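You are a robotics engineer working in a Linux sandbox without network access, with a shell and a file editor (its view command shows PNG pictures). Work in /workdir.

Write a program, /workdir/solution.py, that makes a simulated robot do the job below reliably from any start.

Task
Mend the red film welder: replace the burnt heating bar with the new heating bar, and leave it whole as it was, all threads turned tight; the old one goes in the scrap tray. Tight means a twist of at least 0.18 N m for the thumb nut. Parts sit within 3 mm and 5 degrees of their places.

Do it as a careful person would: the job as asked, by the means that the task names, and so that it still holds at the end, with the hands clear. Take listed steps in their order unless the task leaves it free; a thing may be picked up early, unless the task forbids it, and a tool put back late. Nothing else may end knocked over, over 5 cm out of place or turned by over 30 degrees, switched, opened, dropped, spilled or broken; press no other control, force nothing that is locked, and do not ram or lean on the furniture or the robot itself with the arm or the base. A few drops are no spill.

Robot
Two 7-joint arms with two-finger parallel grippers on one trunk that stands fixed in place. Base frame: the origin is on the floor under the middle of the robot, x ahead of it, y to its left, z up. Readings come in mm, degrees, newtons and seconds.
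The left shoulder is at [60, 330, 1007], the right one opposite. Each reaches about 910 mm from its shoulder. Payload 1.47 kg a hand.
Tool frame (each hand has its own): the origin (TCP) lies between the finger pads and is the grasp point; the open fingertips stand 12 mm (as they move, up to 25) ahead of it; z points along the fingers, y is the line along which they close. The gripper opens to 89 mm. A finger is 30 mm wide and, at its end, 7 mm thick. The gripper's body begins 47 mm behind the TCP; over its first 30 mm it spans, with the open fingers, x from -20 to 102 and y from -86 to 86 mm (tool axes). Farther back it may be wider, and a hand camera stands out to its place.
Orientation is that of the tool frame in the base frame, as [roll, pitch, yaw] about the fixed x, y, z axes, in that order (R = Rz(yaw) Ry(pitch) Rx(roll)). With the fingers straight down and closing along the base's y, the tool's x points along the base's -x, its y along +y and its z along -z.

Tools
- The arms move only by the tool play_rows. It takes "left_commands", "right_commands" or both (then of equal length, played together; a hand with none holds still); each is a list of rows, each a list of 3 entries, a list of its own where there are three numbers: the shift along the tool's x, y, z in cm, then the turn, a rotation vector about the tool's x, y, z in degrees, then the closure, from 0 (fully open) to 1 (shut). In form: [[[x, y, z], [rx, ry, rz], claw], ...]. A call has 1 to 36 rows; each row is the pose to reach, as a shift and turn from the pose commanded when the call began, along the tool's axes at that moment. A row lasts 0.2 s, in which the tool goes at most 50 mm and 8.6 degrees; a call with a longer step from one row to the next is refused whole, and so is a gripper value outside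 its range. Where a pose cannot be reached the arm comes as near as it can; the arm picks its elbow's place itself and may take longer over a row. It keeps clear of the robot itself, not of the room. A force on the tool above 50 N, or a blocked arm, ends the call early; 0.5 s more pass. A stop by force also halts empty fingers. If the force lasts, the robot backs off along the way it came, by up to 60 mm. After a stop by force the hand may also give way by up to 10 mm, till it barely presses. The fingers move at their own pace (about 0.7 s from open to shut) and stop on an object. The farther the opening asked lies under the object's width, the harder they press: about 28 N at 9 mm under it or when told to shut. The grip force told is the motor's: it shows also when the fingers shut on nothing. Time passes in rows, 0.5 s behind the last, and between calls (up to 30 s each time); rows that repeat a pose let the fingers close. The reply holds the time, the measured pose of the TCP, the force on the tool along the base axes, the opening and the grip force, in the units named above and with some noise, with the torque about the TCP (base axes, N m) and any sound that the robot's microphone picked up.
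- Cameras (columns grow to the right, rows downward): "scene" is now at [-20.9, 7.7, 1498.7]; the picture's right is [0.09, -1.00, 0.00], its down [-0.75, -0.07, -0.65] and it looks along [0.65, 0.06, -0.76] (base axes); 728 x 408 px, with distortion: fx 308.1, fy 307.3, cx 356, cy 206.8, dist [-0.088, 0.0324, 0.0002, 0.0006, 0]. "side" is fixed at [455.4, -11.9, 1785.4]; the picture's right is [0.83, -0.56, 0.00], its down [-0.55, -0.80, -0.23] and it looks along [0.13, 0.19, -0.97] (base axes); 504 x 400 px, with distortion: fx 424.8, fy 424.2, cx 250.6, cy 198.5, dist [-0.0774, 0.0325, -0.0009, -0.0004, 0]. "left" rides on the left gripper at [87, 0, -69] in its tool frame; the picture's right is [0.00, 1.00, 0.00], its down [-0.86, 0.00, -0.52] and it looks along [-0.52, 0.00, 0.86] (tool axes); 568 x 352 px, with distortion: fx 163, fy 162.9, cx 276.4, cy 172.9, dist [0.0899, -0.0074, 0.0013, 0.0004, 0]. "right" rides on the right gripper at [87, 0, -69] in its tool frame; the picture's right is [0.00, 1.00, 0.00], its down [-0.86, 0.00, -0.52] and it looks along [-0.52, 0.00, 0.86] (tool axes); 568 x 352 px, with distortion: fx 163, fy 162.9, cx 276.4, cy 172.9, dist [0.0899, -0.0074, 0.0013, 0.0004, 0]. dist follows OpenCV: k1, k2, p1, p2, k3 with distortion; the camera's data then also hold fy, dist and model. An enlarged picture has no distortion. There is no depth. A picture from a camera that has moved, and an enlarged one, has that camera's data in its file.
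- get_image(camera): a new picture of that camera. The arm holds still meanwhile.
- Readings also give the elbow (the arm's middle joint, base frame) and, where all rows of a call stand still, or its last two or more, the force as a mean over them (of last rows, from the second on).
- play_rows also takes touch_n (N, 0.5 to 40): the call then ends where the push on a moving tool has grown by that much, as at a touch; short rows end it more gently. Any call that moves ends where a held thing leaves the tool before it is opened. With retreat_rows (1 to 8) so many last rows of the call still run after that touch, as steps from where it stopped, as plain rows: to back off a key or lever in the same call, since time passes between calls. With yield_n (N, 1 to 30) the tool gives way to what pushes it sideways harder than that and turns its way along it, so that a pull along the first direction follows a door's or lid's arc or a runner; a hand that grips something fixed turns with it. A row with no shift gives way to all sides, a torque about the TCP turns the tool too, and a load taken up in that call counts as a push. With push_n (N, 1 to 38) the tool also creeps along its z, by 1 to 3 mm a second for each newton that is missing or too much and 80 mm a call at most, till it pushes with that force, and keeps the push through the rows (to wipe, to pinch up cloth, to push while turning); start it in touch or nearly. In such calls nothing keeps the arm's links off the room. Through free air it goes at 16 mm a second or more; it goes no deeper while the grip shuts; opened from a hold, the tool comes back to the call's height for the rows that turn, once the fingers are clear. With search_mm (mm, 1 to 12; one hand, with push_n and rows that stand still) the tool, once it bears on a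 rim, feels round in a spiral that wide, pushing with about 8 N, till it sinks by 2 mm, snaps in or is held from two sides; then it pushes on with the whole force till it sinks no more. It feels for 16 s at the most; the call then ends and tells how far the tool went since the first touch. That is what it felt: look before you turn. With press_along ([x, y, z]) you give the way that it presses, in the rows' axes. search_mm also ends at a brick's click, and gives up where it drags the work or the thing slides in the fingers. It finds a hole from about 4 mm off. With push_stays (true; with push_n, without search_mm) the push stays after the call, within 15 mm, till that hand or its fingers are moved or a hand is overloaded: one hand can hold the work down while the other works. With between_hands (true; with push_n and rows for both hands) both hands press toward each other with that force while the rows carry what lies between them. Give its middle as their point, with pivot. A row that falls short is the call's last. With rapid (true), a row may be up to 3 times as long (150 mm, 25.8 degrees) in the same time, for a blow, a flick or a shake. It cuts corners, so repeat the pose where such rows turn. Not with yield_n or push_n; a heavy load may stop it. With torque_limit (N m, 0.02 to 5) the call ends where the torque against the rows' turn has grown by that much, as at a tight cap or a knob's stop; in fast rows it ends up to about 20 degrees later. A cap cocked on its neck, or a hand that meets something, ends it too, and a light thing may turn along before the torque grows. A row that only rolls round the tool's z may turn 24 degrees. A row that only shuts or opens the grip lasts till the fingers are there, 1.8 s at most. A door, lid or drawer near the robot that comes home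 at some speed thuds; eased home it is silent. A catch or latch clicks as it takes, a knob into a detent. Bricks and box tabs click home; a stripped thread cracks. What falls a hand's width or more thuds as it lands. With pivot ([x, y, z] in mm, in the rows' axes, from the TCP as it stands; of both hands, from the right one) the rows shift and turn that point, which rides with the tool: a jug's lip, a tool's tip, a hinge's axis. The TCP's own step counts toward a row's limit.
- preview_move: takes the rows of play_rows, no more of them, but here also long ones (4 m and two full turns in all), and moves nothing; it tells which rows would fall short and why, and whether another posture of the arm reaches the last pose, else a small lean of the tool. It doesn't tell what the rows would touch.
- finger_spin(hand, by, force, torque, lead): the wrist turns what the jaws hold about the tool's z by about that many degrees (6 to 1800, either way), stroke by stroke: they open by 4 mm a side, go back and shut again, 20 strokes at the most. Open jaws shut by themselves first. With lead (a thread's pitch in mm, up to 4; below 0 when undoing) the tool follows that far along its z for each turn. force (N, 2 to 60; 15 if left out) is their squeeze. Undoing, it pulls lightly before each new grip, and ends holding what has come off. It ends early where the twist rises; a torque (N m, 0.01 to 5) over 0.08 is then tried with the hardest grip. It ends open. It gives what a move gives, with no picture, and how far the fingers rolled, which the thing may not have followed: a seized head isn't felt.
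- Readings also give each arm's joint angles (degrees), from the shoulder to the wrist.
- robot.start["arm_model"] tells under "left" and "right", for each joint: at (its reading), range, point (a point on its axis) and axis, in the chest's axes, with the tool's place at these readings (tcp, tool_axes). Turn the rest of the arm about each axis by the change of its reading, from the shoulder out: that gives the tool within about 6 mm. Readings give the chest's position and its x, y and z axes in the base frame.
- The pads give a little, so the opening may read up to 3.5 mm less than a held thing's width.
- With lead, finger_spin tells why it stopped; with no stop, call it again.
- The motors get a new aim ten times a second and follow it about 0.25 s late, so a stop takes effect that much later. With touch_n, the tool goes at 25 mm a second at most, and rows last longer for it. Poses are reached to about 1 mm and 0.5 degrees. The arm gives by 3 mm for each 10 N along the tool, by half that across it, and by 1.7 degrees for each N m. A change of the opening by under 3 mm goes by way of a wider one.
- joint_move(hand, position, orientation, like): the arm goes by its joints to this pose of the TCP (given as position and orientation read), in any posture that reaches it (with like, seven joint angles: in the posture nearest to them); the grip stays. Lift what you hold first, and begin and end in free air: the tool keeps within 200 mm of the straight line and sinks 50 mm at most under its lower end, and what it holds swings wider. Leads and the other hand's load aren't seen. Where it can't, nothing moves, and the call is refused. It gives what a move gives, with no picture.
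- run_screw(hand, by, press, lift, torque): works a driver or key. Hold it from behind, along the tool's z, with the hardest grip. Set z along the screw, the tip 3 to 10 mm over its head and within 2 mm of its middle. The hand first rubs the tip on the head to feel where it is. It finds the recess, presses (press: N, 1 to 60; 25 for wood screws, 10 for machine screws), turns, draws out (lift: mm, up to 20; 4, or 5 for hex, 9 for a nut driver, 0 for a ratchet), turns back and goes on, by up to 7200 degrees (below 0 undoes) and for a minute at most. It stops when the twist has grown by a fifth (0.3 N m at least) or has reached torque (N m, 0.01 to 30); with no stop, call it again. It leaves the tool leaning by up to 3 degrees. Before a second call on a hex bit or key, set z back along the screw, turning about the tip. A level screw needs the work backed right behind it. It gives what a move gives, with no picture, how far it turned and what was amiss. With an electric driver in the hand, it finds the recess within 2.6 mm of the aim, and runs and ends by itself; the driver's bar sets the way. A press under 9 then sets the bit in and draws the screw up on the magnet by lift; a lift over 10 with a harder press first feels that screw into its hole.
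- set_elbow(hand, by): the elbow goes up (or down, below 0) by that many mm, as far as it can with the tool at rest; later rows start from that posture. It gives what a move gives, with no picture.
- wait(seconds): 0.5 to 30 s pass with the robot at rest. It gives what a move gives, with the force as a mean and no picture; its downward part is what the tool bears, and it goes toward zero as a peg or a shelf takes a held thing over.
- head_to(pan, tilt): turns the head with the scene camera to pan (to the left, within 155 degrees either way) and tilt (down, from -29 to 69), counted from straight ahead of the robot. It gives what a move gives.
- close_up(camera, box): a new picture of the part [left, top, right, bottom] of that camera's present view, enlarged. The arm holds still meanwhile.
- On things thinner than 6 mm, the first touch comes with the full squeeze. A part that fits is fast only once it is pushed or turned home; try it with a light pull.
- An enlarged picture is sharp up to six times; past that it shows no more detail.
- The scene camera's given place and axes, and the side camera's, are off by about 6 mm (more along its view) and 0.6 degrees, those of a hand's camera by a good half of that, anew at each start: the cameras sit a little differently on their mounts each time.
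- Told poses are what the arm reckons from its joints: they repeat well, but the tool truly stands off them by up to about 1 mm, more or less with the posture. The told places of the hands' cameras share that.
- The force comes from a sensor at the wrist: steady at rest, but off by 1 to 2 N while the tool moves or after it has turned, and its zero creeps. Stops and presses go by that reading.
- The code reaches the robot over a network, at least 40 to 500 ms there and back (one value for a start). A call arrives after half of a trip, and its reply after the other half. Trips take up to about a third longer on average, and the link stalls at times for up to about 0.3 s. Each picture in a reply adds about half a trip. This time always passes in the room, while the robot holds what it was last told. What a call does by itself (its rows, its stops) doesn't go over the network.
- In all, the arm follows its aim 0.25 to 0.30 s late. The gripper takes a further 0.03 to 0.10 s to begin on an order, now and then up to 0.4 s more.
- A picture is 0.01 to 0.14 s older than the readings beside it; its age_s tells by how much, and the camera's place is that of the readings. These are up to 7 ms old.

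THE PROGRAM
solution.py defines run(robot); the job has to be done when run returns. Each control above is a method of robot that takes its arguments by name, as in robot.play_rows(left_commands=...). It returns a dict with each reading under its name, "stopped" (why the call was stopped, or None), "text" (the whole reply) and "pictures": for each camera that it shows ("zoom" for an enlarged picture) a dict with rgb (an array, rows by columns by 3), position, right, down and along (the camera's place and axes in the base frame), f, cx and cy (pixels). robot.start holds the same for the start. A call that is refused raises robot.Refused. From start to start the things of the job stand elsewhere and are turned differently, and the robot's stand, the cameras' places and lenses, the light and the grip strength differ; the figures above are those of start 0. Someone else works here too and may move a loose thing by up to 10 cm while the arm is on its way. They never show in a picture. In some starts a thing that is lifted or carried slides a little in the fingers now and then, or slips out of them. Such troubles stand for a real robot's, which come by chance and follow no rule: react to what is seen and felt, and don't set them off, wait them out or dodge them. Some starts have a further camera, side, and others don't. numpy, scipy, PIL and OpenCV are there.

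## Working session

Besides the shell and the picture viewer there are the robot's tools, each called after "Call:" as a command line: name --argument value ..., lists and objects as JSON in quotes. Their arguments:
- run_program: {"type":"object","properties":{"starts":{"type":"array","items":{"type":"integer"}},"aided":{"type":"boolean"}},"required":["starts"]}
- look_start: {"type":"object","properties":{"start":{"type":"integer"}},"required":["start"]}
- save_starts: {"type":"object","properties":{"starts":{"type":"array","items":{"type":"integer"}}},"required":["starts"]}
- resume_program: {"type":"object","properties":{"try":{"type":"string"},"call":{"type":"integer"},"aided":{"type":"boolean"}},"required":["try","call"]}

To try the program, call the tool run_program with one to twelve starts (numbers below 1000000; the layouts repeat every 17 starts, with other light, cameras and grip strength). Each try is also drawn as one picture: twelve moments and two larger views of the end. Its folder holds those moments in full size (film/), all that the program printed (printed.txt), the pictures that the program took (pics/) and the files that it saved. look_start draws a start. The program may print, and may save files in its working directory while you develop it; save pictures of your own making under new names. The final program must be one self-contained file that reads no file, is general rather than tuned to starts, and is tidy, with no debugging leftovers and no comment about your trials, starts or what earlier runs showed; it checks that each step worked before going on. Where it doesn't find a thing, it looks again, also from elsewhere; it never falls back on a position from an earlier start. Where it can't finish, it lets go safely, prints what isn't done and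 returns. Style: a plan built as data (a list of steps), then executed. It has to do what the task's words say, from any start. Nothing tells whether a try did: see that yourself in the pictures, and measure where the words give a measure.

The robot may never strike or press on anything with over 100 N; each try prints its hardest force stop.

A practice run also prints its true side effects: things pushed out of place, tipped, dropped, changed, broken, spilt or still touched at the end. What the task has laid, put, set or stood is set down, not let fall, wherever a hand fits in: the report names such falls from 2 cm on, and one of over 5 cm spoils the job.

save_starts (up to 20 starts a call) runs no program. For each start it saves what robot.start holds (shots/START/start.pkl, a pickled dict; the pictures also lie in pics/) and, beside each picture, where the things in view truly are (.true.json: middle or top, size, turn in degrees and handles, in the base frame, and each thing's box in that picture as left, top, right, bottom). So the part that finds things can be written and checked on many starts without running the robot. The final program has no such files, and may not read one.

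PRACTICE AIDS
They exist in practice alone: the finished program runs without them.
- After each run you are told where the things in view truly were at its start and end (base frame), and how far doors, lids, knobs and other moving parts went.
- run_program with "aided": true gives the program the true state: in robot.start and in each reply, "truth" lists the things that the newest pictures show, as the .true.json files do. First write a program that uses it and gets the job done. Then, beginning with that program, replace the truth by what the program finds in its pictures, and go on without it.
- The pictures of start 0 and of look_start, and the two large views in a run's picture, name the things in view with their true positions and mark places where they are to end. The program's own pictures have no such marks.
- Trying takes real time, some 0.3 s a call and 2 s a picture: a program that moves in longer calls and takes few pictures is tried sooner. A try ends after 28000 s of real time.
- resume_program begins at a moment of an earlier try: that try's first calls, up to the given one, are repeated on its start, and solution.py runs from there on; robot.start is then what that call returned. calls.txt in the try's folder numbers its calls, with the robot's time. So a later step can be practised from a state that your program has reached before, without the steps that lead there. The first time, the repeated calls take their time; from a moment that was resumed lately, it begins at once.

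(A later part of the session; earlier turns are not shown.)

```bash
cd /workdir; cat dev/p3_parts.py
```

```text
# ---------------------------------------------------------------- the things

BOARD_TOP, TABLE_TOP = 740.0, 730.0
BED_TOP, SLEEVE_TOP, STUD_TOP = 784.0, 799.7, 811.0
TRAY_FLOOR, TRAY_RIM, RAIL_TOP = 744.0, 765.0, 750.0
HOLE_X, PITCH, THREAD_TRAVEL = 95.0, 1.0, 6.0
COLLAR_RADIUS, COLLAR_HEIGHT = 6.9, 4.0

# Shapes in frames that lie on the floor; the welder's is midway between its studs, with x away from the hinge.
TABLE = block(4000, 4000, 0, TABLE_TOP)
SLAB = block(884, 344, 0, BOARD_TOP)
BOARD = block(880, 340, BOARD_TOP - 1, BOARD_TOP)
TRAY = block(260, 85, BOARD_TOP, TRAY_RIM)
TRAY_SHELL = ([block(260, 85, BOARD_TOP, TRAY_FLOOR)] + [block(260, 3, BOARD_TOP, TRAY_RIM, y=y) for y in (-41, 41)]
              + [block(3, 85, BOARD_TOP, TRAY_RIM, x=x) for x in (-128.5, 128.5)])
RAILS = [block(230, 10, BOARD_TOP, RAIL_TOP, y=y) for y in (-55, 55)]
WELDER_BASE = block(298, 74, 747, BED_TOP, x=-30)
WELDER_STACK = block(224, 28, BED_TOP, 798)
STACK_WITH_NUTS = block(224, 28, BED_TOP, 814)
STUDS = [block(6, 6, BED_TOP, STUD_TOP, x=x) for x in (-HOLE_X, HOLE_X)]
WELDER_HINGE = block(32, 44, 780, 831, x=-162)
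ARM_FRAME = Fit(np.array([-162.0, 0.0, 825.0]), Rotation.from_euler('y', -112, degrees=True).as_matrix())
WELDER_ARM = block(270, 34, -10, 12, x=130).on(ARM_FRAME)
ARM_PAD = block(160, 20, -22, -10, x=162).on(ARM_FRAME)
ARM_HANDLE = block(70, 30, 12, 24, x=228).on(ARM_FRAME)
UNDER_ARM = block(130, 40, TABLE_TOP, BED_TOP, x=-215)

NUT_MARK = Mark(polyline([14 * unit(30 * k)[:2] for k in range(13)], 1.8) + ring(3.3, 24, 1.3), 14.0, (0, 10, 20))
BAR_MARK = Mark(ring(3.8, 24) + polyline([(-18, 9), (12, 9), (12, -9), (-18, -9)], 2.0), 7.0)
COVER_MARK = Mark(ring(3.8, 24) + polyline([(-18, 13), (17, 13), (17, -13), (-18, -13)], 2.5), 8.0)
BED_END = (polyline([(-22, 15), (15, 15)], 3.0) + polyline([(15, 15), (15, -15)], 1.2)
           + polyline([(15, -15), (-22, -15)], 3.0)).on(level((0, 0), 0, BED_TOP - STUD_TOP))
STUD_IN_BED = Stud(BED_END, 3.0, thread=STUD_TOP - SLEEVE_TOP)
STUD_IN_BAR = replace(STUD_IN_BED, covers=(block(214, 18, BED_TOP - STUD_TOP, 792 - STUD_TOP, x=-HOLE_X),))
STUD_IN_COVER = replace(STUD_IN_BED, outline=COVER_MARK.outline.on(level((0, 0), 0, 800 - STUD_TOP)), firm=False)


@dataclass(eq=False)
class Part:
    """A loose part. It lies on the 'welder' or the 'bench', in a 'hand' or is 'lost'.

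    Its frame lies in the face that is up. That is its underside if it is inverted: a nut then shows its collar,
    and a bar lacks the colour that its top has at paint_at from the middle. It is askew unless it lies flat.
    """
    name: str
    size: tuple
    mark: Mark
    contrast: tuple
    seat: np.ndarray
    paint_at: float = None
    lies: str = 'welder'
    fit: Fit = None
    inverted: bool = False
    askew: bool = False

    @property
    def is_nut(self):
        return self.mark is NUT_MARK

    @property
    def is_plain(self):
        """Whether its marks show level and at a known height."""
        return not self.askew and not (self.is_nut and self.inverted)

    @property
    def holes(self):
        return [level((0, 0), 0)] if self.is_nut else [level((HOLE_X, 0), 0), level((-HOLE_X, 0), 180)]

    @property
    def turns(self):
        """The turns about its upright that make no difference."""
        return [yaw_matrix(turn) for turn in range(0, 360 if self.is_nut else 1, 30)]

    @property
    def outline(self):
        if self.is_nut:
            return self.mark.outline
        return sum((self.mark.outline.on(hole) for hole in self.holes), rectangle(*self.size[:2], 6.0))

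    @property
    def wire(self):
        length, width, height = self.size
        underside = level((0, 0), 0, -height)
        if self.is_nut:
            corners, hole = [length / 2 * unit(angle)[:2] for angle in range(0, 360, 30)], ring(3.1, 14)
            return prism(corners, height - COLLAR_HEIGHT, hole, (hole + ring(COLLAR_RADIUS, 16)).on(underside))
        first, second = (ring(3.55, 14).on(hole) for hole in self.holes)
        corners = np.array([(1, 1), (-1, 1), (-1, -1), (1, -1)]) * [length / 2, width / 2]
        return prism(corners, height, first + second, (first + second).on(underside))

    @property
    def box(self):
        return block(*self.size[:2], -self.size[2], 0)

    @property
    def bottom(self):
        return self.fit.place(self.wire.points)[:, 2].min()

    def rims(self, fit, more):
        return np.vstack([self.mark.rim(hole.on(fit).position, more) for hole in self.holes])

    def balls(self, fit):
        length, width, height = self.size
        centres = [(x, 0, -height / 2) for x in np.linspace(-1, 1, 1 if self.is_nut else 13) * (length - width) / 2]
        return np.column_stack([fit.place(centres), np.full(len(centres), width / 2 + 1)])

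    def hold(self, turn, along, lean, depth=None):
        """Where the part lies in the tool's frame when the fingertips reach so deep; as a rule nearly to its underside."""
        depth = depth or self.size[2] - (1.8 if self.is_nut else 0.8)
        to_corner = (FINGER_HALF_WIDTH - 0.3 * abs(lean)) * math.sin(math.radians(abs(lean)))
        pose = pose_with([-0.3 * lean, 0, TIP], along * unit(turn) + UP * (to_corner - depth), turn, lean)
        return ORIGIN.within(frame_of(pose))

    def holds(self, fit):
        """The ways to hold the part when it lies at the fit, as (cost, hold). The hand may roll where there is room below."""
        leans = (0, -10, 10, -20, 20, 30) + (-30,) * (fit.tilt > 20)
        if self.is_nut:
            return [(2 * abs(along) + 1.5 * abs(lean), self.hold(15, along, lean))
                    for lean in leans for along in ((0, -7, 7) if abs(lean) < 20 else (0,))]
        hollow = fit.tilt > 5 or BOARD_TOP + 6 < fit.position[2] - self.size[2] < BED_TOP - 6
        rolls = (0, -6, 6, -12, 12, -18, 18) if hollow else (0,)
        return [(0.5 * abs(along) + 60 * (abs(along) > 40) + 1.5 * abs(lean) + 2.5 * abs(roll),
                 self.rolled(self.hold(turn, along, lean), roll))
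                for turn, along, lean, roll in itertools.product((0, 180), (0, -20, 20, -40, 40, -70, 70), leans, rolls)]

    def flipped(self, fit):
        """The frame in the opposite face."""
        return fit.moved([0, 0, -self.size[2], 180, 0, 0])

    def rolled(self, fit, roll):
        """The fit turned about the middle line of the part's underside."""
        return fit.moved([0, 0, -self.size[2], roll, 0, 0]).moved([0, 0, self.size[2], 0, 0, 0])


def fallen_poses(part, near, floors, count):
    """Many ways in which a part may have come to rest about a place: flat, on its side or leaning."""
    random = np.random.default_rng(0)

    def either(*choices):
        return np.choose(random.integers(len(choices), size=count), [random.uniform(*choice, count) for choice in choices])

    if part.is_nut:
        shifts, order = (16, 16), 'ZXZ'
        turns = [either((0, 360)), either((0, 0), (90, 90), (180, 180), (0, 180), (0, 180)), either((0, 30))]
    else:
        shifts, order = (40, 20), 'ZYX'
        turns = [random.normal(0, 3, count), either((0, 0), (-22, 22)), either((0, 0), (0, 0), (0, 0), (90, 90), (-50, 50))]
    axes = yaw_matrix(near.yaw) @ Rotation.from_euler(order, np.column_stack(turns), degrees=True).as_matrix()
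    positions = near.place(part.box.centre) + (random.uniform(-1, 1, (count, 3)) * [*shifts, 0]) @ yaw_matrix(near.yaw).T
    positions -= axes @ part.box.centre
    positions[:, 2] = random.choice(floors, count) - (axes[:, 2] @ part.wire.points.T).min(axis=1)
    return positions, axes


def find_fallen(views, part, near, solids, floors):
    """The frame in the true top face of a part that lies anyhow among some solids, or None."""
    wire, shades = part.wire, [(brassiness if part.is_nut else greyness)(view.rgb).astype(np.float32) for view in views]
    spots = ring(8, 8).points if part.is_nut else np.array([(x, y, 0) for x in (-101, 101) for y in (-4, 0, 4)])
    spots, cores = spots + part.box.centre, part.balls(ORIGIN)[::3, :3]

    def placed(points, positions, axes):
        return positions[:, None] + points @ np.swapaxes(axes, 1, 2)

    def likely(positions, axes):
        room = np.min([box.distance(placed(cores, positions, axes)).min(axis=1) for box in solids], axis=0)
        return (room > -1) * (0.3 + 0.7 * shade_at(views, shades, placed(spots, positions, axes)))

    positions, axes = fallen_poses(part, near, floors, 30000)
    best = np.argsort(-likely(positions, axes), kind='stable')[:6000]
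    fits = search_poses(views, wire, positions[best], axes[best], likely)
    if part.is_nut:
        fits += [fit.moved([0, 0, COLLAR_HEIGHT - part.size[2], 180, 0, 0]) for fit in fits[:3]]
    fits = [polish(views, wire, fit) for fit in fits]
    fits = [fit for fit in fits if fit.support > (0.72 if part.is_nut else 0.5) and fit.seen > 0.4
            and likely(fit.position[None], fit.axes[None])[0] > 0.75]
    if not fits:
        return None
    fit = best_of(fits)
    if part.is_nut:
        return fit
    fit = part.flipped(fit) if fit.tilt > 90 else fit
    if part.paint_at is None:
        return fit
    painted = fit.place([[(side * part.paint_at, y, 0) for side in (-1, 1) for y in (-2, 2)]])
    return part.flipped(fit) if shade_at(views, shades, painted)[0] > 0.55 else fit


def find_block(view, shade, box, near, within, step=4, margin=20.0):
    """A first guess at a block's frame, from its colour."""
    chart = Map(view, FLAT * near + UP * box.centre[2], within + box.half[0] + margin, max(4.0, box.half[0] / 60))
    fit = match_patch(chart, shade(chart.rgb), 2 * box.half[:2], range(0, 180, step), margin, within)
    return level(fit.position, fit.yaw)


def find_welder(view, near, within, yaw=None):
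    """The arm tells the ends apart; where the heading is known it counts for little."""
    base, shade = find_block(view, redness, WELDER_BASE, near, within), redness(view.rgb)
    yaws = (base.yaw, base.yaw + 180) if yaw is None else (yaw + wrap(base.yaw - yaw, 180),)
    starts = [level(base.position - WELDER_BASE.centre[0] * unit(turn), turn) for turn in yaws]
    starts += [] if yaw is None else [level(near, yaw)]
    shape = [(WELDER_BASE, 1), (WELDER_STACK, 0), (WELDER_ARM, 1 if yaw is None else 0.1), (ARM_PAD, 0), (ARM_HANDLE, 0)]
    return max((fit_shape(view, shade, shape, start) for start in starts), key=lambda fit: fit.support * fit.seen)


def find_tray(view, near, within):
    return fit_shape(view, yellowness(view.rgb), [(TRAY, 1)], find_block(view, yellowness, TRAY, near, within))


def find_board(view, near):
    return fit_shape(view, warmth(view.rgb), [(BOARD, 1)], find_block(view, warmth, BOARD, near, 330, 3, 35.0))


def find_rails(view, bar):
    chart = Map(view, FLAT * bar.position + UP * (RAIL_TOP - 3), 230.0, 2.0)
    light = chart.tones[..., 1]
    groove = ramp(cv2.morphologyEx(light, cv2.MORPH_BLACKHAT, np.ones((13, 13))), 0.05, 0.25)
    rails = match_patch(chart, groove, (150, 10), bar.yaw + 90 + np.arange(-20, 21, 2), 10, 120, pair=110)
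    return Fit(FLAT * rails.position, rails.axes, rails.support)


def search_part(view, part, near, within, top):
    """Likely places of a part that lies flat with its top at this height, the best first."""
    centre = FLAT * near + UP * top
    chart = Map(view, centre, within + part.outline.radius, max(1.5, within / 180, 0.8 / view.scale_at(centre)))
    if not chart.valid.any():
        return []
    shade = ramp(chart.standing_out(part.contrast, 70), 0.06, 0.2)
    spots = ramp(np.abs(chart.standing_out((0, 1, 0), 15)), 0.04, 0.25)
    angles = np.arange(0, 1 if part.is_nut else 180, 2)
    places = [match_patch(chart, shade, part.size[:2], angles, 10, within)]
    if not part.is_nut:
        places.append(match_patch(chart, spots, (5, 5), angles, 3, within, pair=2 * HOLE_X).moved([0, 0, 0, 0, 0, 90]))
    places += match_outline(chart, part.outline, angles[::2], within, 1.2, 0.08, 4, 12)
    fits = [fit_outline([view], part.outline, place, np.array([5, 5, 1, 0, 0, 3]), (4.0, 2.0, 1.0)) for place in places]
    for fit in fits:
        face = chart.mean(shade, part.box.on(fit).distance(chart.points) < 1.5)
        aparts = [np.linalg.norm(chart.points - hole.on(fit).position, axis=-1) for hole in part.holes]
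        holes = np.mean([chart.mean(spots, apart < 3) - chart.mean(spots, np.abs(apart - 6.5) < 1.5) for apart in aparts])
        fit.support = (fit.support + 0.5 * face + 0.7 * ramp(holes, 0, 0.6)) / 2.2 * min(fit.seen + 0.3, 1)
    return sorted(fits, key=lambda fit: -fit.support)
```

```bash
cd /workdir; cat dev/p4_bench.py
```

```text
# ---------------------------------------------------------------- the bench, and where the hands can work on it

HOVER = 40.0
TRAVEL_HEIGHT = 866.0
NUT_GAP = 37.0
RELAY_COST, RELAY_SPOTS = 30.0, 16
HALF_GRIP, HANDOVER_RUN = 4.6, 50.0


@dataclass
class Carry:
    """A planned grasp with the place it leads to; in a relay that is a place from which the part is taken anew."""
    cost: float
    hand: Hand = None
    hold: Fit = None
    target: Fit = None
    relay: bool = False


@dataclass
class Handover:
    """The giver brings a part to a pose; the taker grips it from the opposite face."""
    cost: float
    giver: Hand = None
    give: Fit = None
    pose: np.ndarray = None
    taker: Hand = None
    take: Fit = None


@dataclass
class Strokes:
    """How a nut is turned: by which hand, with what lean, and between which headings."""
    cost: float
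    hand: Hand
    lean: float
    low: float
    high: float


class Bench:
    """What is known of the things on the bench."""

    def __init__(self):
        self.board = self.welder = self.tray = self.rails = None
        self.inner_nut = Part('thumb nut at the hinge', (28, 28, 14), NUT_MARK, (1, 0, -1), np.array([-HOLE_X, 0, 814]))
        self.outer_nut = Part('outer thumb nut', (28, 28, 14), NUT_MARK, (1, 0, -1), np.array([HOLE_X, 0, 814]))
        self.cover = Part('bar cover', (224, 26, 8), COVER_MARK, (-1, 0, 1), np.array([0, 0, 800]), 60.0)
        self.old_bar = Part('burnt heating bar', (214, 18, 8), BAR_MARK, (-1, 0, 0), np.array([0, 0, 792]))
        self.new_bar = Part('new heating bar', (214, 18, 8), BAR_MARK, (0, 0, 1), np.array([0, 0, 792]), 82.0, 'lost')
        self.nuts = [self.inner_nut, self.outer_nut]
        self.parts = self.nuts + [self.cover, self.old_bar, self.new_bar]
        self.kept = {}

    def seat(self, part):
        """Where a part comes to rest on the studs; for a nut that is where the thread begins."""
        return Fit(self.welder.place(part.seat + UP * THREAD_TRAVEL * part.is_nut), self.welder.axes)

    def off_studs(self, part, fit):
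        """How far a part's holes are beside their studs."""
        studs = [hole.on(self.seat(part)).position for hole in part.holes]
        return max(min(flat_distance(hole.on(fit).position, stud) for stud in studs) for hole in part.holes)

    def put(self, part, fit):
        """Note where a part lies, now that no hand has it."""
        seat, flat = self.seat(part).position, level(fit.position, fit.yaw, self.floor_under(part, fit) + part.size[2])
        seated = self.off_studs(part, fit) < 3 and part.seat[2] - 3 < fit.position[2] < seat[2] + 3
        if seated and fit.tilt < 12 and not part.inverted:
            part.lies, part.askew = 'welder', False
            part.fit = level(seat, fit.yaw, np.clip(fit.position[2], part.seat[2], seat[2]))
            return
        part.lies, part.askew = 'bench', np.abs(part.box.on(fit).corners(0.8) - part.box.on(flat).corners(0.8)).max() > 2.5
        part.fit = fit if part.askew else flat

    def floor_at(self, part, places):
        """The height of the highest thing, other than a part itself, that lies under some places."""
        return max(box.top for box in self.solids(part)
                   if box.top < STUD_TOP and box.distance(FLAT * places + UP * box.centre[2]).min() < 5)

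    def floor_under(self, part, fit):
        return self.floor_at(part, part.balls(fit)[:, :3])

    def inside_board(self, places):
        return (BOARD.half[:2] - np.abs(self.board.local(places)[..., :2])).min(axis=-1)

    def is_aside(self, part):
        """Whether a part lies flat and free on the board or the rails."""
        if part.lies != 'bench' or part.askew or part.bottom > RAIL_TOP + 2:
            return False
        balls, boxes = part.balls(part.fit), [box for box in self.boxes(part) if box.top > part.bottom + 2]
        room = np.min([box.distance(balls[:, :3]) for box in boxes + [TRAY.on(self.tray)]], axis=0) - balls[:, 3]
        return room.min() > 8 and self.inside_board(balls[:, :3]).min() > 0

    def is_in_tray(self, part):
        corners = part.box.on(part.fit).corners()
        return part.lies == 'bench' and TRAY.on(self.tray).distance(corners).max() < 2

    def set_welder(self, welder):
        for part in self.parts:
            if part.lies == 'welder':
                part.fit = (part.fit.within(self.welder) if part.fit else Fit(part.seat, np.eye(3))).on(welder)
        self.welder = welder

    def stud_mark(self, nut):
        """What shows on top of a nut's stud, and where in the welder's frame."""
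        outward = bearing(nut.seat)
        if nut.lies == 'welder':
            return NUT_MARK, level(nut.seat, outward, nut.fit.position[2])
        on_bar = 'welder' in (self.old_bar.lies, self.new_bar.lies)
        mark = STUD_IN_COVER if self.cover.lies == 'welder' else STUD_IN_BAR if on_bar else STUD_IN_BED
        return mark, level(nut.seat, outward, STUD_TOP)

    def solids(self, without=None):
        """All that stands and lies about, but for the studs."""
        boxes = [TABLE, SLAB.on(self.board)]
        boxes += [box.on(self.welder) for box in (WELDER_BASE, WELDER_HINGE, WELDER_ARM, ARM_PAD, ARM_HANDLE)]
        boxes += [box.on(self.tray) for box in TRAY_SHELL] + [box.on(self.rails) for box in RAILS if self.rails]
        return boxes + [part.box.on(part.fit) for part in self.parts if part is not without and part.lies in ('bench', 'welder')]

    def boxes(self, without=None, stack=True):
        """What the hands must not run into."""
        return self.solids(without) + [box.on(self.welder) for box in STUDS + [STACK_WITH_NUTS] * stack]

    def strain(self, hand, part, holds, fits, gap):
        """The poses for the holds with the part at the fits, and a cost for each: endless where it can't be used."""
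        poses = hand.poses_for(holds, fits)
        above, high = raised(poses, HOVER), poses.copy()
        high[:, 2] = np.maximum(above[:, 2], TRAVEL_HEIGHT)
        reach = np.minimum(hand.spare_reach(poses), hand.spare_reach(high))
        room, usable = np.zeros(len(poses)), (reach > 4) & (np.abs(poses[:, 4:]).max(axis=1) < 45)
        corners = hand.corners(poses[usable], gap)
        usable[usable] = np.min([box.distance(corners) for box in self.solids(part)], axis=(0, 2)) > -2.5
        under_tips = np.array([[hold.local(UP * TIP)[0], 0, -part.size[2]] for hold in holds])
        floors = np.round([fit.position[2] for fit in fits] + np.sum([fit.axes[2] for fit in fits] * under_tips, axis=1))
        for floor in set(floors[usable]):
            these = usable & (floors == floor)
            boxes = [box for box in self.boxes(part, stack=bool(floor < BED_TOP - 6)) if box.top > floor + 2]
            room[these] = np.min([hand.clearance(at[these], boxes, gap, NO_LOAD) for at in (poses, above, high)], axis=0)
        cost = np.maximum(0, 20 - reach) + 2 * np.maximum(0, 25 - room) + 0.2 * np.abs(poses[:, 4:]).sum(axis=1)
        cost += 0.03 * np.abs(poses[:, 3] - hand.azimuth(poses))
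        return poses, np.where(room > 4, cost, np.inf)

    def choose(self, hand, part, hold, options):
        """The cheapest of some options (fit, cost), as (cost, pose, fit)."""
        if not options:
            return np.inf, None, None
        fits, costs = zip(*[(Fit(fit.position, fit.axes @ turn), cost) for fit, cost in options for turn in part.turns])
        poses, strains = self.strain(hand, part, [hold], fits, part.size[1] + 12)
        best = np.argmin(strains + costs)
        return strains[best] + costs[best], poses[best], fits[best]

    def grasps(self, part, hands, source):
        """The ways to take a part from the source, as carries without a target, the cheapest first."""
        costs, holds = zip(*part.holds(source))
        grasps = []
        for hand in hands:
            strains = np.min([self.strain(hand, part, holds, [Fit(source.position, source.axes @ turn)], part.size[1] + 12)[1]
                              for turn in part.turns], axis=0)
            grasps += [Carry(cost + 15 * (not hand.calibrated), hand, hold)
                       for cost, hold in zip(strains + costs, holds) if np.isfinite(cost)]
        return sorted(grasps, key=lambda grasp: grasp.cost)

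    def seat_options(self, part):
        """A part goes back with its ends as they lie; turned end for end only where it must."""
        seat = self.seat(part)
        return [(seat, 0.0), (seat.moved([0, 0, 0, 0, 0, 180]), 150.0)]

    def tray_options(self, part):
        """Places in the tray. With the hand rolled, its lower finger meets the floor before the bar does."""
        tops = {roll: TRAY_FLOOR + part.size[2] + 0.36 * abs(roll) for roll in range(-32, 33, 8)}
        return [(part.rolled(level(self.tray.place([x, y, 0]), self.tray.yaw + turn, top), roll),
                 0.5 * abs(x) + 0.5 * abs(y) + abs(roll))
                for turn in (0, 180) for x in (0, -7, 7) for y in (0, -9, 9, -18, 18) for roll, top in tops.items()]

    def free_options(self, part, hands, count=100):
        """Free places on the board or across the rails that all these hands may reach, the best first."""
        along = self.welder.yaw + wrap(self.board.yaw - self.welder.yaw, 180)
        step = 20 if part.is_nut else 15
        grid = self.board.place([(x, y, BOARD_TOP) for x in range(-420, 421, step) for y in range(-150, 151, step)])
        layers = [(grid, yaw) for yaw in ([along] if part.is_nut else along + np.arange(-90, 90, 15))]
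        if self.rails and not part.is_nut:
            grid = self.rails.place([(x, y, RAIL_TOP) for x in range(-50, 51, 10) for y in range(-30, 31, 10)])
            layers.append((grid, along + wrap(self.rails.yaw + 90 - along, 180)))
        boxes = self.boxes(part) + [TRAY.on(self.tray)]
        kept = [other.box.on(fit) for other, fit in self.kept.items() if part in self.parts[:3] and other is not part]
        options = []
        for grid, yaw in layers:
            balls = part.balls(level((0, 0), yaw, part.size[2]))
            spots = grid[:, None] + balls[:, :3]
            near = [self.inside_board(spots) + 5] + [box.distance(spots) for box in boxes if box.top > grid[0, 2] + 1]
            room = (np.min(near, axis=0) - balls[:, 3]).min(axis=1)
            far = np.max([np.linalg.norm((grid - hand.shoulder)[:, :2], axis=1) for hand in hands], axis=0)
            cost = (0.08 * np.linalg.norm((grid - self.welder.position)[:, :2], axis=1) + 2 * np.maximum(0, 40 - room)
                    + 0.7 * np.maximum(0, far - 670) + 0.2 * abs(yaw - along))
            cost += 0.8 * np.maximum(0, 110 - UNDER_ARM.on(self.welder).distance(grid))
            for box in kept:
                cost += 6 * np.maximum(0, 35 - (box.distance(spots) - balls[:, 3]).min(axis=1))
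            options += [(cost[k], grid[k], yaw) for k in np.flatnonzero((room > 12) & (far < 820))]
        options.sort(key=lambda option: option[0])
        return [(level(place, yaw + turn, place[2] + part.size[2]), cost + 0.3 * turn)
                for cost, place, yaw in options[:count] for turn in ((0,) if part.is_nut else (0, 180))]

    def parking_options(self, part, hands):
        return [option for hand in hands for option in self.free_options(part, [hand], 250 if part.is_nut else 80)]

    def plan_carry(self, part, grasps, targets, limit=np.inf):
        """The cheapest way, below a limit, to take a part with one of the grasps to one of the targets."""
        best, least = Carry(limit), min((cost for _, cost in targets), default=np.inf)
        for grasp in grasps:
            if grasp.cost + least >= best.cost:
                break
            cost, _, target = self.choose(grasp.hand, part, grasp.hold, targets)
            if grasp.cost + cost < best.cost:
                best = Carry(grasp.cost + cost, grasp.hand, grasp.hold, target)
        return best

    def plan_fetch(self, part, hands, targets):
        """The first carry of a part toward a target.

        Where that is easier, the part is first set down between the hands and then taken anew.
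        """
        grasps = self.grasps(part, hands, part.fit)
        best = self.plan_carry(part, grasps, targets)
        if not grasps or best.cost < RELAY_COST + 30:
            return best
        spots = self.free_options(part, hands, 30) + [spot for hand in hands for spot in self.free_options(part, [hand], 3)]
        for spot, cost in sorted(spots, key=lambda option: option[1])[:RELAY_SPOTS]:
            first = self.plan_carry(part, grasps, [(spot, cost + RELAY_COST)], best.cost)
            if first.hand:
                second = self.plan_carry(part, self.grasps(part, hands, spot), targets, best.cost - first.cost)
                if second.hand:
                    best = Carry(first.cost + second.cost, first.hand, first.hold, spot, relay=True)
        return best

    def keep_room(self, hands):
        """Keep places for the long parts that are still to be moved, so that others are not laid there."""
        self.kept = {}
        for bar, targets in ((self.new_bar, self.seat_options), (self.old_bar, self.tray_options)):
            carry = self.plan_fetch(bar, hands, targets(bar))
            if carry.relay:
                self.kept[bar] = carry.target
        cover = self.cover
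        carry = self.plan_carry(cover, self.grasps(cover, hands, cover.fit), self.parking_options(cover, hands))
        if carry.hand:
            self.kept[cover] = carry.target

    def plan_strokes(self, nut, hands):
        """The best way to turn a nut on its stud."""
        plans = []
        for hand, lean in itertools.product(hands, (0, 8, 14, 20, 26, 32, 38)):
            place = self.welder.place(nut.seat)
            headings = hand.azimuth(place) + np.arange(-135, 136, 5)
            fits = [level(place, heading - 15, place[2]) for heading in headings]
            poses, strains = self.strain(hand, nut, [nut.hold(15, 0, lean)], fits, NUT_GAP)
            runs, count = ndimage.label(np.isfinite(strains) & (hand.spare_reach(raised(poses, 6)) > 12))
            for run in (headings[runs == k + 1] for k in range(count)):
                if np.ptp(run) >= 90:
                    cost = 7000 / (np.ptp(run) - 30) + 40 * (lean > 0) + 2 * lean + 45 * (not hand.calibrated)
                    plans.append(Strokes(cost, hand, lean, run[0], run[-1]))
        if not plans:
            raise Trouble(f'no hand can turn the {nut.name}')
        return min(plans, key=lambda plan: plan.cost)

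    def slides(self, part, hands):
        """The shifts that nothing bars and that leave a part supported, first those to more room and easier reach.

        A part that stands on edge is best tipped over onto its underside.
        """
        balls, middle = part.balls(part.fit), part.fit.place(part.box.centre)
        boxes = [box for box in self.boxes(part, stack=False) if box.top > part.bottom + 2]
        tipping = FLAT * part.fit.axes[:, 2] * (1 if part.inverted else -1) * (part.fit.tilt > 70)

        def gaps(shift):
            return np.array([(box.distance(balls[:, :3] + shift) - balls[:, 3]).min() for box in boxes])

        rated = []
        for angle, length in itertools.product(range(0, 360, 20), (22, 45)):
            shift = length * unit(angle)
            free = all(np.all(gaps(share * shift) > np.minimum(gaps(0), 0) - 2) for share in (0.25, 0.5, 0.75, 1))
            if free and self.floor_at(part, middle + shift) > self.floor_at(part, middle) - 12:
                far = min(flat_distance(hand.shoulder, middle + shift) for hand in hands)
                rated.append((max(0, 25 - gaps(shift).min()) + max(0, 30 - self.inside_board(middle + shift))
                              + 0.3 * max(0, far - 650) + 0.1 * length - 40 * tipping @ unit(angle), shift))
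        return [shift for _, shift in sorted(rated, key=lambda pair: pair[0])]

    def plan_nudge(self, part, hands):
        """Which hand presses its shut fingers on a part, at what pose, and the shift that it then makes."""
        slope, along = math.radians(part.fit.tilt), part.fit.axes[:, 0]
        top = part.fit.place(part.box.centre) + UP * (part.size[1] * math.sin(slope) + part.size[2] * math.cos(slope)) / 2
        ways = [(abs(aside) + abs(tip) + lean, pose_with([tip, 0, TIP], top + aside * along, part.fit.yaw + turn, lean))
                for aside in ((0,) if part.is_nut else (0, -40, 40, -80, 80)) for turn in range(0, 360, 30)
                for tip, lean in ((0, 0), (-11, 0), (11, 0), (-14, 25))]
        boxes = [box for box in self.boxes(part, stack=False) if box.top > top[2] - 1]
        for shift, hand in itertools.product(self.slides(part, hands), hands):
            costs, poses = map(np.array, zip(*ways))
            poses = pose_from(poses[:, :3], axes_of(poses), hand.azimuth(poses))
            for change in (UP * HOVER, 0 * shift, shift / 2, shift, shift + UP * HOVER):
                at = poses + np.append(change, np.zeros(3))
                room = hand.clearance(at, boxes, 0.0, NO_LOAD)
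                costs = np.where((room > 3) & (hand.spare_reach(at) > 6), costs + np.maximum(0, 12 - room), np.inf)
            if np.isfinite(costs.min()):
                return hand, poses[np.argmin(costs + 0.03 * np.abs(poses[:, 3] - hand.azimuth(poses)))], shift
        raise Trouble(f'the {part.name} is out of reach')

    def plan_handover(self, part, hands):
        """How to take an inverted part and pass it on, the hands level and tip to tip, so that it is turned over."""
        if part.is_nut:
            gives = [part.hold(15, 0, 0, COLLAR_HEIGHT + HALF_GRIP)]
            takes = [part.hold(turn, 0, 0, HALF_GRIP) for turn in (75, 255)]
        else:
            gives = [part.hold(0, -20, 0), part.hold(180, 20, 0)]
            takes = [part.hold(0, 20, 0), part.hold(180, -20, 0)]
        places = [spot.position for spot, _ in self.free_options(part, hands, 400)[::23]]
        boxes, best = self.boxes(part), Handover(np.inf)
        for (giver, taker), give, take in itertools.product(itertools.permutations(hands), gives, takes):
            to_take = np.array([pose_with([0, 0, TIP], FLAT * place + UP * height, heading, lean, -90.0 * taker.side)
                                for place in places for height in (880, 930) for heading in (0, -25, 25)
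                                for lean in ((-45, 45) if part.is_nut else (0,))])
            to_give = giver.poses_for([give], [part.flipped(take.on(frame_of(pose))) for pose in to_take])
            costs = self.choose(giver, part, give, [(part.fit, 0.0)])[0] + 0.3 * to_take[:, 2] + 0.2 * np.abs(to_take[:, 3])
            for hand, poses, load in ((giver, to_give, part.balls(give)), (taker, to_take, NO_LOAD)):
                for at in (poses, backed(poses, HANDOVER_RUN), upright_behind(poses)):
                    room = np.minimum(hand.clearance(at, boxes, 60.0, load), hand.spare_reach(at))
                    costs = np.where((room > 15) & (np.abs(at[:, 3]) < 60), costs + np.maximum(0, 50 - room), np.inf)
            costs += 0.1 * np.abs(to_take[:, 1])
            if costs.min() < best.cost:
                best = Handover(costs.min(), giver, give, to_give[costs.argmin()], taker, take)
        return best

    def viewpoint(self, hand, points, wish, gap, room=12.0):
        """The pose nearest to the wished one from which the hand's camera sees the points."""
        shifts = (0, -20, 20, -40, 40, -70, 70, -110, 110, -160, 160)
        changes = np.array(list(itertools.product(shifts, shifts, (0, 25, 60, 110), (0, -20, 20, -45, 45), (0, 15))), float)
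        costs = np.linalg.norm(changes * [1, 1, 1.3, 1.2, 2.5], axis=1)
        poses = wish + np.column_stack([changes[:, :3] @ yaw_matrix(wish[3]).T, changes[:, 3:], np.zeros(len(changes))])
        boxes = self.boxes()
        for batch in np.array_split(poses[np.argsort(costs, kind='stable')], 12):
            batch = batch[(hand.spare_reach(batch) > 5) & hand.sees(batch, points, gap)]
            if len(batch):
                batch = batch[hand.clearance(batch, boxes, gap) > room]
            if len(batch):
                return batch[0]
        raise NoView(f'the {hand.name} hand cannot get a view')
```

```bash
cd /workdir; sed -n 1,400p dev/p5_job.py
```

```text
# ---------------------------------------------------------------- the work

SURE = 0.6
ATTEMPTS = 6
THREAD_TURN = THREAD_TRAVEL * 360 / PITCH
SNUG_TWIST, TIGHT_TWIST, AIMED_TWIST, HARDEST_TWIST = 0.16, 0.18, 0.26, 0.55
HEAD_TURNS = [(0, 0), (25, 0), (-25, 0), (0, -12), (55, 0), (-55, 0), (100, 0), (-100, 0)]
CALIBRATION_LOOKS = [(-110, (0, 0, 55)), (-60, (85, 50, 75)), (0, (0, 0, 55)), (0, (60, -70, 120)),
                     (60, (90, -30, 65)), (110, (0, 0, 55))]


def found(fit):
    return fit.support > SURE and fit.seen > 0.7


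class Job:
    """The steps of the repair and the skills they are made of."""

    def __init__(self, robot):
        self.robot, self.bench = robot, Bench()
        self.hands = [Hand(robot, 'left'), Hand(robot, 'right')]
        self.scene_welder, self.empty_places = None, []

    # Moving.

    def check_move(self, hand, stopped=None):
        part = hand.held
        if part and hand.gap < part.size[1] - 6:
            part.fit, part.lies, hand.held = hand.hold.on(hand.frame), 'lost', None
            raise Trouble(f'the {part.name} slipped out of the fingers')
        if stopped:
            raise Trouble(f'the {hand.name} hand was stopped: {stopped}')

    def shift(self, hand, *waypoints, **options):
        """A move that nothing should stop."""
        self.check_move(hand, hand.move(*waypoints, **options))

    def feel(self, hand, pose, step, force=3.0):
        """A move that ends at a touch. Tells whether there was one."""
        stopped = hand.move(pose, step=step, touch_n=force)
        self.check_move(hand)
        return bool(stopped)

    def go(self, hand, pose, gap=None):
        """Through free air to a pose, with the other hand out of the way."""
        for other in self.hands:
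            if other is not hand:
                self.park(other)
        self.travel(hand, pose, gap)

    def park(self, hand):
        if flat_distance(hand.aim, hand.rest) > 30:
            self.travel(hand, hand.rest, None)
            hand.unwind()

    def travel(self, hand, pose, gap):
        gap = hand.opening if gap is None or hand.held else gap
        way = hand.route(pose, self.bench.boxes(), TRAVEL_HEIGHT, max(gap, hand.gap))
        pace = dict(step=32.0) if hand.held else dict(step=65.0, turn=16.0, rapid=True)
        self.check_move(hand, hand.glide(*way, gap=gap, **pace))
        if pose is not hand.rest and np.abs(hand.pose - pose).max() > 10:
            self.park(hand)
            raise Trouble(f'the {hand.name} arm falls short')

    def go_to_see(self, hand, points, wish, gap):
        gap = hand.gap if hand.held else gap
        self.go(hand, self.bench.viewpoint(hand, points, wish, gap, 10 if hand.calibrated else 18), gap)

    def hands_for(self, place):
        """The hands, the nearer one first."""
        return sorted(self.hands, key=lambda hand: flat_distance(hand.shoulder, place) + 60 * (not hand.calibrated))

    # Finding things from afar.

    def draw_back(self):
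        """Bring both hands in toward the robot, clear of the bench and of the head camera's view."""
        for hand in self.hands:
            near = at_height(hand.aim, max(hand.aim[2], hand.rest[2]))
            near[0] = min(near[0], hand.rest[0])
            self.shift(hand, near, hand.rest, gap=FULL_GAP, step=65.0, turn=16.0, rapid=True)
            hand.unwind()

    def scene_picture(self):
        return View(self.robot.get_image(camera='scene')['pictures']['scene'])

    def scene_close_up(self, whole, points):
        return View(self.robot.close_up(camera='scene', box=whole.box_round(points))['pictures']['zoom'])

    def find_furniture(self):
        """Find welder, board and tray with the head camera, turning it until they are seen. Returns the picture."""
        bench, (pan, tilt) = self.bench, self.hands[0].reply['head pan, tilt']
        for aside, down in HEAD_TURNS:
            if aside or down:
                self.robot.head_to(pan=float(np.clip(pan + aside, -150, 150)), tilt=tilt + down)
            whole = self.scene_picture()
            welder = find_welder(whole, whole.position + unit(bearing(whole.axes[:, 2])) * 700, 650)
            if welder.support < 0.45 or welder.seen < 0.9:
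                continue
            around = block(1000, 460, BOARD_TOP, 900).on(find_board(whole, welder.position))
            view = self.scene_close_up(whole, around.corners())
            welder, board = find_welder(view, welder.position, 60, welder.yaw), find_board(view, welder.position)
            tray = find_tray(view, board.position, 450)
            if min(welder.support, board.support, tray.support) > 0.45:
                bench.set_welder(welder)
                bench.board, bench.tray, self.scene_welder = board, tray, welder
                return view
        raise Trouble('welder, board and tray are not all to be seen')

    def leave_out_known(self, view, part):
        """Hide the welder's arm and the parts that could be taken for this one."""
        bench = self.bench
        for box in [WELDER_ARM.on(bench.welder)] + [other.box.on(other.fit) for other in bench.parts if other is not part
                                                    and other.lies != 'lost' and other.is_nut == part.is_nut]:
            view.hide(box.corners())
        return view

    def scene_guesses(self, part, floor):
        """Places where the head camera sees something like the part, the best first."""
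        bench, top, whole = self.bench, floor + part.size[2], self.scene_picture()
        view = self.leave_out_known(self.scene_close_up(whole, BOARD.on(bench.board).corners()), part)
        view.keep(BOARD.on(bench.board).corners(0.98) + UP * (top - BOARD_TOP))
        view.hide(TRAY.on(bench.tray).corners(1.05))
        view.hide(WELDER_BASE.on(bench.welder).corners())
        fits = []
        for rough in search_part(view, part, bench.board.position, 440, top)[:2]:
            close = self.scene_close_up(whole, block(380, 380, floor, top).on(level(rough.position, 0)).corners())
            fits += search_part(self.leave_out_known(close, part), part, rough.position, 70, top)[:1]
        return sorted(fits, key=lambda fit: -fit.support)

    # Finding things closely, with a hand's camera.

    @staticmethod
    def sight(hand, mark, guess, within):
        edges = guess.place(mark.edges(guess.local(hand.eye.on(hand.frame).position)).points)
        view = hand.look(np.vstack([edges + (within + 2) * unit(angle) for angle in range(0, 360, 90)]))
        return view, mark.find(view, guess, within)

    def look_from_above(self, hand, points, height=190.0, beyond=0.0):
        place = points.mean(axis=0)
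        wish, gap = pose_with([65 - beyond, 0, height], place, hand.azimuth(place)), hand.gap if hand.held else FULL_GAP
        self.go(hand, self.bench.viewpoint(hand, points, wish, gap, 35), gap)
        return hand.look()

    def sight_welder(self, hand, nuts, guess, within, freedom):
        """Take the welder's place from close-ups of these nuts' studs. Tells whether they showed and agreed."""
        bench, sightings, fits = self.bench, [], []
        for mark, at in map(bench.stud_mark, nuts):
            view, fit = self.sight(hand, mark, at.on(guess), within)
            if not found(fit):
                return False
            sightings, fits = sightings + [(at.position, view, fit.position)], fits + [fit]
        welder, miss = fit_sightings(sightings, guess, freedom)
        if miss > 0.8:
            return False
        bench.set_welder(level(welder.position, welder.yaw))
        for nut, fit in zip(nuts, fits):
            if nut.lies == 'welder':
                nut.fit = Fit(nut.fit.position, fit.axes)
        return True

    def refind_welder(self, hand):
        """Find the welder from high above. Its colour only gives hints: a place counts where both studs show."""
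        known = self.bench.welder
        for height, beyond in ((150, 20), (200, 70), (230, -30)):
            view = self.look_from_above(hand, known.place([(x, 0, BED_TOP) for x in (-130, 119)]), height, beyond)
            hint = find_welder(view, known.position, 150, known.yaw)
            for guess in [known] + [hint.moved([along, 0, 0, 0, 0, 0]) for along in (0, 40, -40, 80)]:
                if self.sight_welder(hand, self.bench.nuts, guess, 25, np.array([20, 20, 3, 0, 0, 5])):
                    return
        raise Trouble('the welder is not where it was')

    def locate_welder(self, hand, nuts, wish):
        """Find the welder closely, by the tops of these nuts' studs, from about the wished pose."""
        bench = self.bench
        freedom = np.array([20, 20, 1, 0, 0, 5] if len(nuts) > 1 else [20, 20, 0, 0, 0, 0])
        for within in (5, 14, 14):
            before = bench.welder
            rims = [mark.rim(at.on(before).position, 5) for mark, at in map(bench.stud_mark, nuts)]
            self.go_to_see(hand, np.vstack(rims), wish, 60.0)
            if self.sight_welder(hand, nuts, before, within, freedom):
                return
            if within > 5:
                self.refind_welder(hand)
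                wish = np.append(bench.welder.place(before.local(wish[:3])), wish[3:])
        raise Trouble('the studs cannot be made out')

    def measure_lying(self, hand, part, within):
        """A part's place from close-ups of its holes, or None."""
        sights = [self.sight(hand, part.mark, hole.on(part.fit), within) for hole in part.holes]
        if not all(found(fit) for _, fit in sights):
            return None
        if part.is_nut:
            return sights[0][1]
        sightings = [(hole.position, view, seen.position) for hole, (view, seen) in zip(part.holes, sights)]
        rough = fit_sightings(sightings, part.fit, np.array([15, 15, 0.3, 0, 0, 10]))[0]
        fit = fit_outline([view for view, _ in sights], part.outline, rough, np.array([2, 2, 0.3, 0, 0, 2]), (0.8, 0.5))
        return fit if fit.support > SURE else None

    def measure_held(self, hand):
        """See how the part now lies in the fingers. It slides down most easily, and one picture shows depth poorly."""
        part = hand.held
        views = [hand.look(block(60, 50, -10, 0).on(hole.on(hand.hold.on(hand.frame))).corners(), at_load=True)
                 for hole in part.holes]
        guess = hand.hold.on(hand.frame)
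        spread = np.array([2, 2, 3, 3, 3, 10] if part.is_nut else [4, 0.3, 2.5, 8, 2.5, 0.2])
        steps = np.random.default_rng(0).normal(size=(2000, 6)) * spread
        rough = search_poses(views, part.wire, *stirred(guess.position, guess.axes, steps))
        seen = best_of(polish(views, part.wire, fit) for fit in rough)
        sightings = [(hole.position, view, hole.on(seen).position) for hole, view in zip(part.holes, views)
                     if view.shows(view.project(hole.on(seen).position[None]))[0]]
        if seen.support > SURE and sightings:
            leaning = Rotation.align_vectors(seen.axes[:, 2], guess.axes[:, 2])[0]
            if leaning.magnitude() > math.radians(6 if part.is_nut else 2):
                guess = Fit(guess.position, leaning.as_matrix() @ guess.axes)
            freedom = np.array([0.8, 0.8, 3, 0, 0, 0] if part.is_nut else [0.8, 0.8, 3, 0, 2, 0.5])
            hand.hold = fit_sightings(sightings, guess, freedom)[0].within(hand.frame)

    def measure_in_space(self, hand, part, guess):
        """From three sides: the place of a part that may lie at any height and tilt, or None."""
        bench, views = self.bench, []
        around = block(part.size[0] + 60, part.size[1] + 50, -20, 20).on(guess)
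        for spot in ([20, -60, 105], [85, 0, 105], [20, 60, 105]):
            self.go_to_see(hand, part.rims(guess, 12), pose_with(spot, guess.position, hand.azimuth(guess.position)), FULL_GAP)
            views.append(hand.look(around.corners()))
            views[-1].hide(WELDER_ARM.on(bench.welder).corners())
        below = part.balls(guess)[:, :3] * FLAT
        solids = [box for box in bench.solids(part) if box.distance(below + UP * box.top).min() < 50]
        floors = [box.top for box in solids if TABLE_TOP < box.top < STUD_TOP] + [bench.floor_under(part, guess)] * 3
        return find_fallen(views, part, guess, solids, floors + [STUD_TOP] * (bench.off_studs(part, guess) < 30))

    def measure_anew(self, hand, part, guess):
        """Note how a part lies about a place. Tells whether it is there."""
        fit = self.measure_in_space(hand, part, guess)
        if fit:
            part.inverted = fit.tilt > 90
            fit = part.flipped(fit) if part.inverted else fit
            self.bench.put(part, fit.moved([0, 0, 0, 0, 0, 180 * (abs(wrap(fit.yaw - part.fit.yaw)) > 90)]))
        return bool(fit)

    def guesses(self, part):
        """Places where a part may be: near its last place or below it, then anywhere on the board."""
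        bench, last = self.bench, part.fit
        below = level(last.position, last.yaw, bench.floor_under(part, last) + part.size[2])
        board = [bench.board.place([x, 0, 0]) for x in (-330, -110, 110, 330)]
        if bench.off_studs(part, below) < 10:
            yield below
        for place in [last.position] + sorted(board, key=lambda place: flat_distance(place, last.position)):
            view = self.look_from_above(self.hands_for(place)[0], (FLAT * place + UP * TRAY_RIM)[None], 200, 30)
            self.leave_out_known(view, part)
            fits = [fit for floor in (BOARD_TOP + 2, TRAY_RIM, BED_TOP + 6)
                    for fit in search_part(view, part, place, 200, floor + part.size[2]) if fit.support > 0.3]
            fresh = (fit for fit in sorted(fits, key=lambda fit: -fit.support) if not self.was_empty(fit))
            yield from (level(fit.position, fit.yaw, fit.position[2]) for fit in itertools.islice(fresh, 3))
            if place is last.position and not self.was_empty(below):
                yield below

    def was_empty(self, guess):
        return any(flat_distance(guess.position, other.position) < 12 and abs(wrap(guess.yaw - other.yaw, 180)) < 30
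                   for other in self.empty_places[-40:])

    def refind(self, part):
        part.lies = 'lost'
        for guess in self.guesses(part):
            for hand in self.hands_for(guess.position):
                with contextlib.suppress(NoView):
                    if self.measure_anew(hand, part, guess):
                        return self.empty_places.clear()
                    break
            self.empty_places.append(guess)
        raise Trouble(f'the {part.name} is not to be seen')

    def whereabouts(self, part):
        if part.lies == 'lost':
            self.refind(part)
        return part.lies

    def locate_part(self, hand, part, wish, within=12):
        """Find a loose part from about the wished pose. Tells whether it lies where it was thought to."""
        if part.is_plain:
            self.go_to_see(hand, part.rims(part.fit, within - 9), wish, 60.0)
            fit = self.measure_lying(hand, part, within)
            if fit:
                part.fit = fit
                return True
        elif self.measure_anew(hand, part, part.fit):
            return True
        self.refind(part)
        return False

    def calibrate(self, hand, part):
        """Learn how a hand's camera sits, by looking from all round at the welder's studs or at a flat part's holes."""
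        bench = self.bench
        if not part.is_plain:
            part = min((other for other in bench.parts if other.is_plain and other.lies in ('bench', 'welder')),
                       key=lambda other: flat_distance(other.fit.position, hand.shoulder))
        if part.lies == 'welder':
            self.refind_welder(hand)
            marks, frame = [bench.stud_mark(nut) for nut in bench.nuts], bench.welder
        else:
            wish = pose_with([45, 0, 90], part.fit.position, hand.azimuth(part.fit.position))
            if not self.locate_part(hand, part, wish, 20):
                return
            marks, frame = [(part.mark, hole) for hole in part.holes], part.fit
        main, at = min(marks, key=lambda pair: flat_distance(pair[1].on(frame).position, hand.shoulder))
        sightings, misses = [], []
        for turn, spot in sorted(CALIBRATION_LOOKS, key=lambda look: look[0] * hand.side):
            place = at.on(frame).position
            self.go_to_see(hand, main.rim(place, 8), pose_with(spot, place, hand.azimuth(place) + turn), 70.0)
            for mark, hole in marks:
                if hand.sees(hand.pose[None], mark.rim(hole.on(frame).position, 3), hand.gap)[0]:
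                    view, fit = self.sight(hand, mark, hole.on(frame), 8 if len(sightings) > 4 else 20)
                    sightings += [(hole.position, view, fit.position)] * found(fit)
            if sightings:
                hand.camera_fix, frame, misses = solve_camera(sightings, frame)
        good = sum(miss < 0.5 for miss in misses)
        if good < 5 or good < len(misses) - 2:
            hand.camera_fix = np.zeros(6)
            raise Trouble(f'the pictures of the {hand.name} camera do not agree')
        hand.calibrated = True
        if part.lies == 'welder':
            self.correct_survey(frame)
        else:
            part.fit = frame

    def correct_survey(self, welder):
        """The head camera is off by about the same for all that it saw."""
        bench, seen = self.bench, self.scene_welder
        bench.set_welder(welder)
        if seen and flat_distance(welder.position, seen.position) < 40:
            for fit in filter(None, (bench.board, bench.tray, bench.rails, bench.new_bar.fit)):
                fit.position = fit.position + FLAT * (welder.position - seen.position)
        self.scene_welder = None

    # Taking and setting down.

    def take(self, hand, part, pose, gap):
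        """Go down round a part and shut the fingers on it."""
        self.go(hand, raised(pose, HOVER), gap)
        if self.feel(hand, pose, 5, 6.0) and hand.pose[2] > pose[2] + 2:
            self.shift(hand, raised(pose, HOVER))
            raise Trouble(f'the fingers met something beside the {part.name}')
        hand.settle(at_height(pose, max(pose[2], hand.aim[2])), 0.9)
        hand.set_gap(0)
        if abs(hand.gap - part.size[1] + 1) > 3.5:
            hand.set_gap(gap)
            self.shift(hand, raised(pose, HOVER))
            raise Trouble(f'the fingers did not get the {part.name}')

    def pick(self, hand, part, hold):
        """Lift a part. Tells False where the grasp has to be planned anew."""
        bench = self.bench
        if not hand.calibrated:
            self.calibrate(hand, part)
            return False
        wish = raised(bench.choose(hand, part, hold, [(part.fit, 0.0)])[1], HOVER)
        if part.lies == 'welder':
            self.locate_welder(hand, bench.nuts, wish)
        elif not self.locate_part(hand, part, wish) or part.lies == 'welder':
            return False
        cost, pose, _ = bench.choose(hand, part, hold, [(part.fit, 0.0)])
        if not np.isfinite(cost):
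            return False
        self.take(hand, part, pose, part.size[1] + 16)
        self.lift(hand, part, hold)
        return True

    def lift(self, hand, part, hold):
        hand.held, hand.hold, part.lies = part, hold, 'hand'
        top = raised(hand.aim, HOVER)
        self.shift(hand, raised(top, -8), step=4)
        self.shift(hand, top)

    def lower(self, hand, pose):
        """Lower a held part to about the pose, until it bears. Tells how far above the pose that was."""
        if not self.feel(hand, raised(pose, 4), 5, 5.0) and not self.feel(hand, raised(pose, -3), 0.8):
            self.feel(hand, raised(pose, -14), 1.2)
        return hand.pose[2] - pose[2]

    def release(self, hand, fit):
        """Let go of the held part, which stays at the fit."""
        part, hand.held = hand.held, None
        self.bench.put(part, fit)
        hand.set_gap(part.size[1] + 12)
        self.shift(hand, raised(hand.aim, HOVER), step=15)

    def place_for(self, hand, options):
        """The pose and the place for the held part. Where fingertips stand out below it, they set down first."""
        for rise in (0, 4, 8):
            cost, pose, target = self.bench.choose(hand, hand.held, hand.hold,
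                                                   [(Fit(fit.position + UP * rise, fit.axes), cost) for fit, cost in options])
            if np.isfinite(cost):
                return pose, target
        raise Trouble(f'there is nowhere to set the {hand.held.name} down')

    def set_down(self, hand, options):
        """Set the held part down at the best of some places."""
        bench, part = self.bench, hand.held
        for _ in range(4):
```

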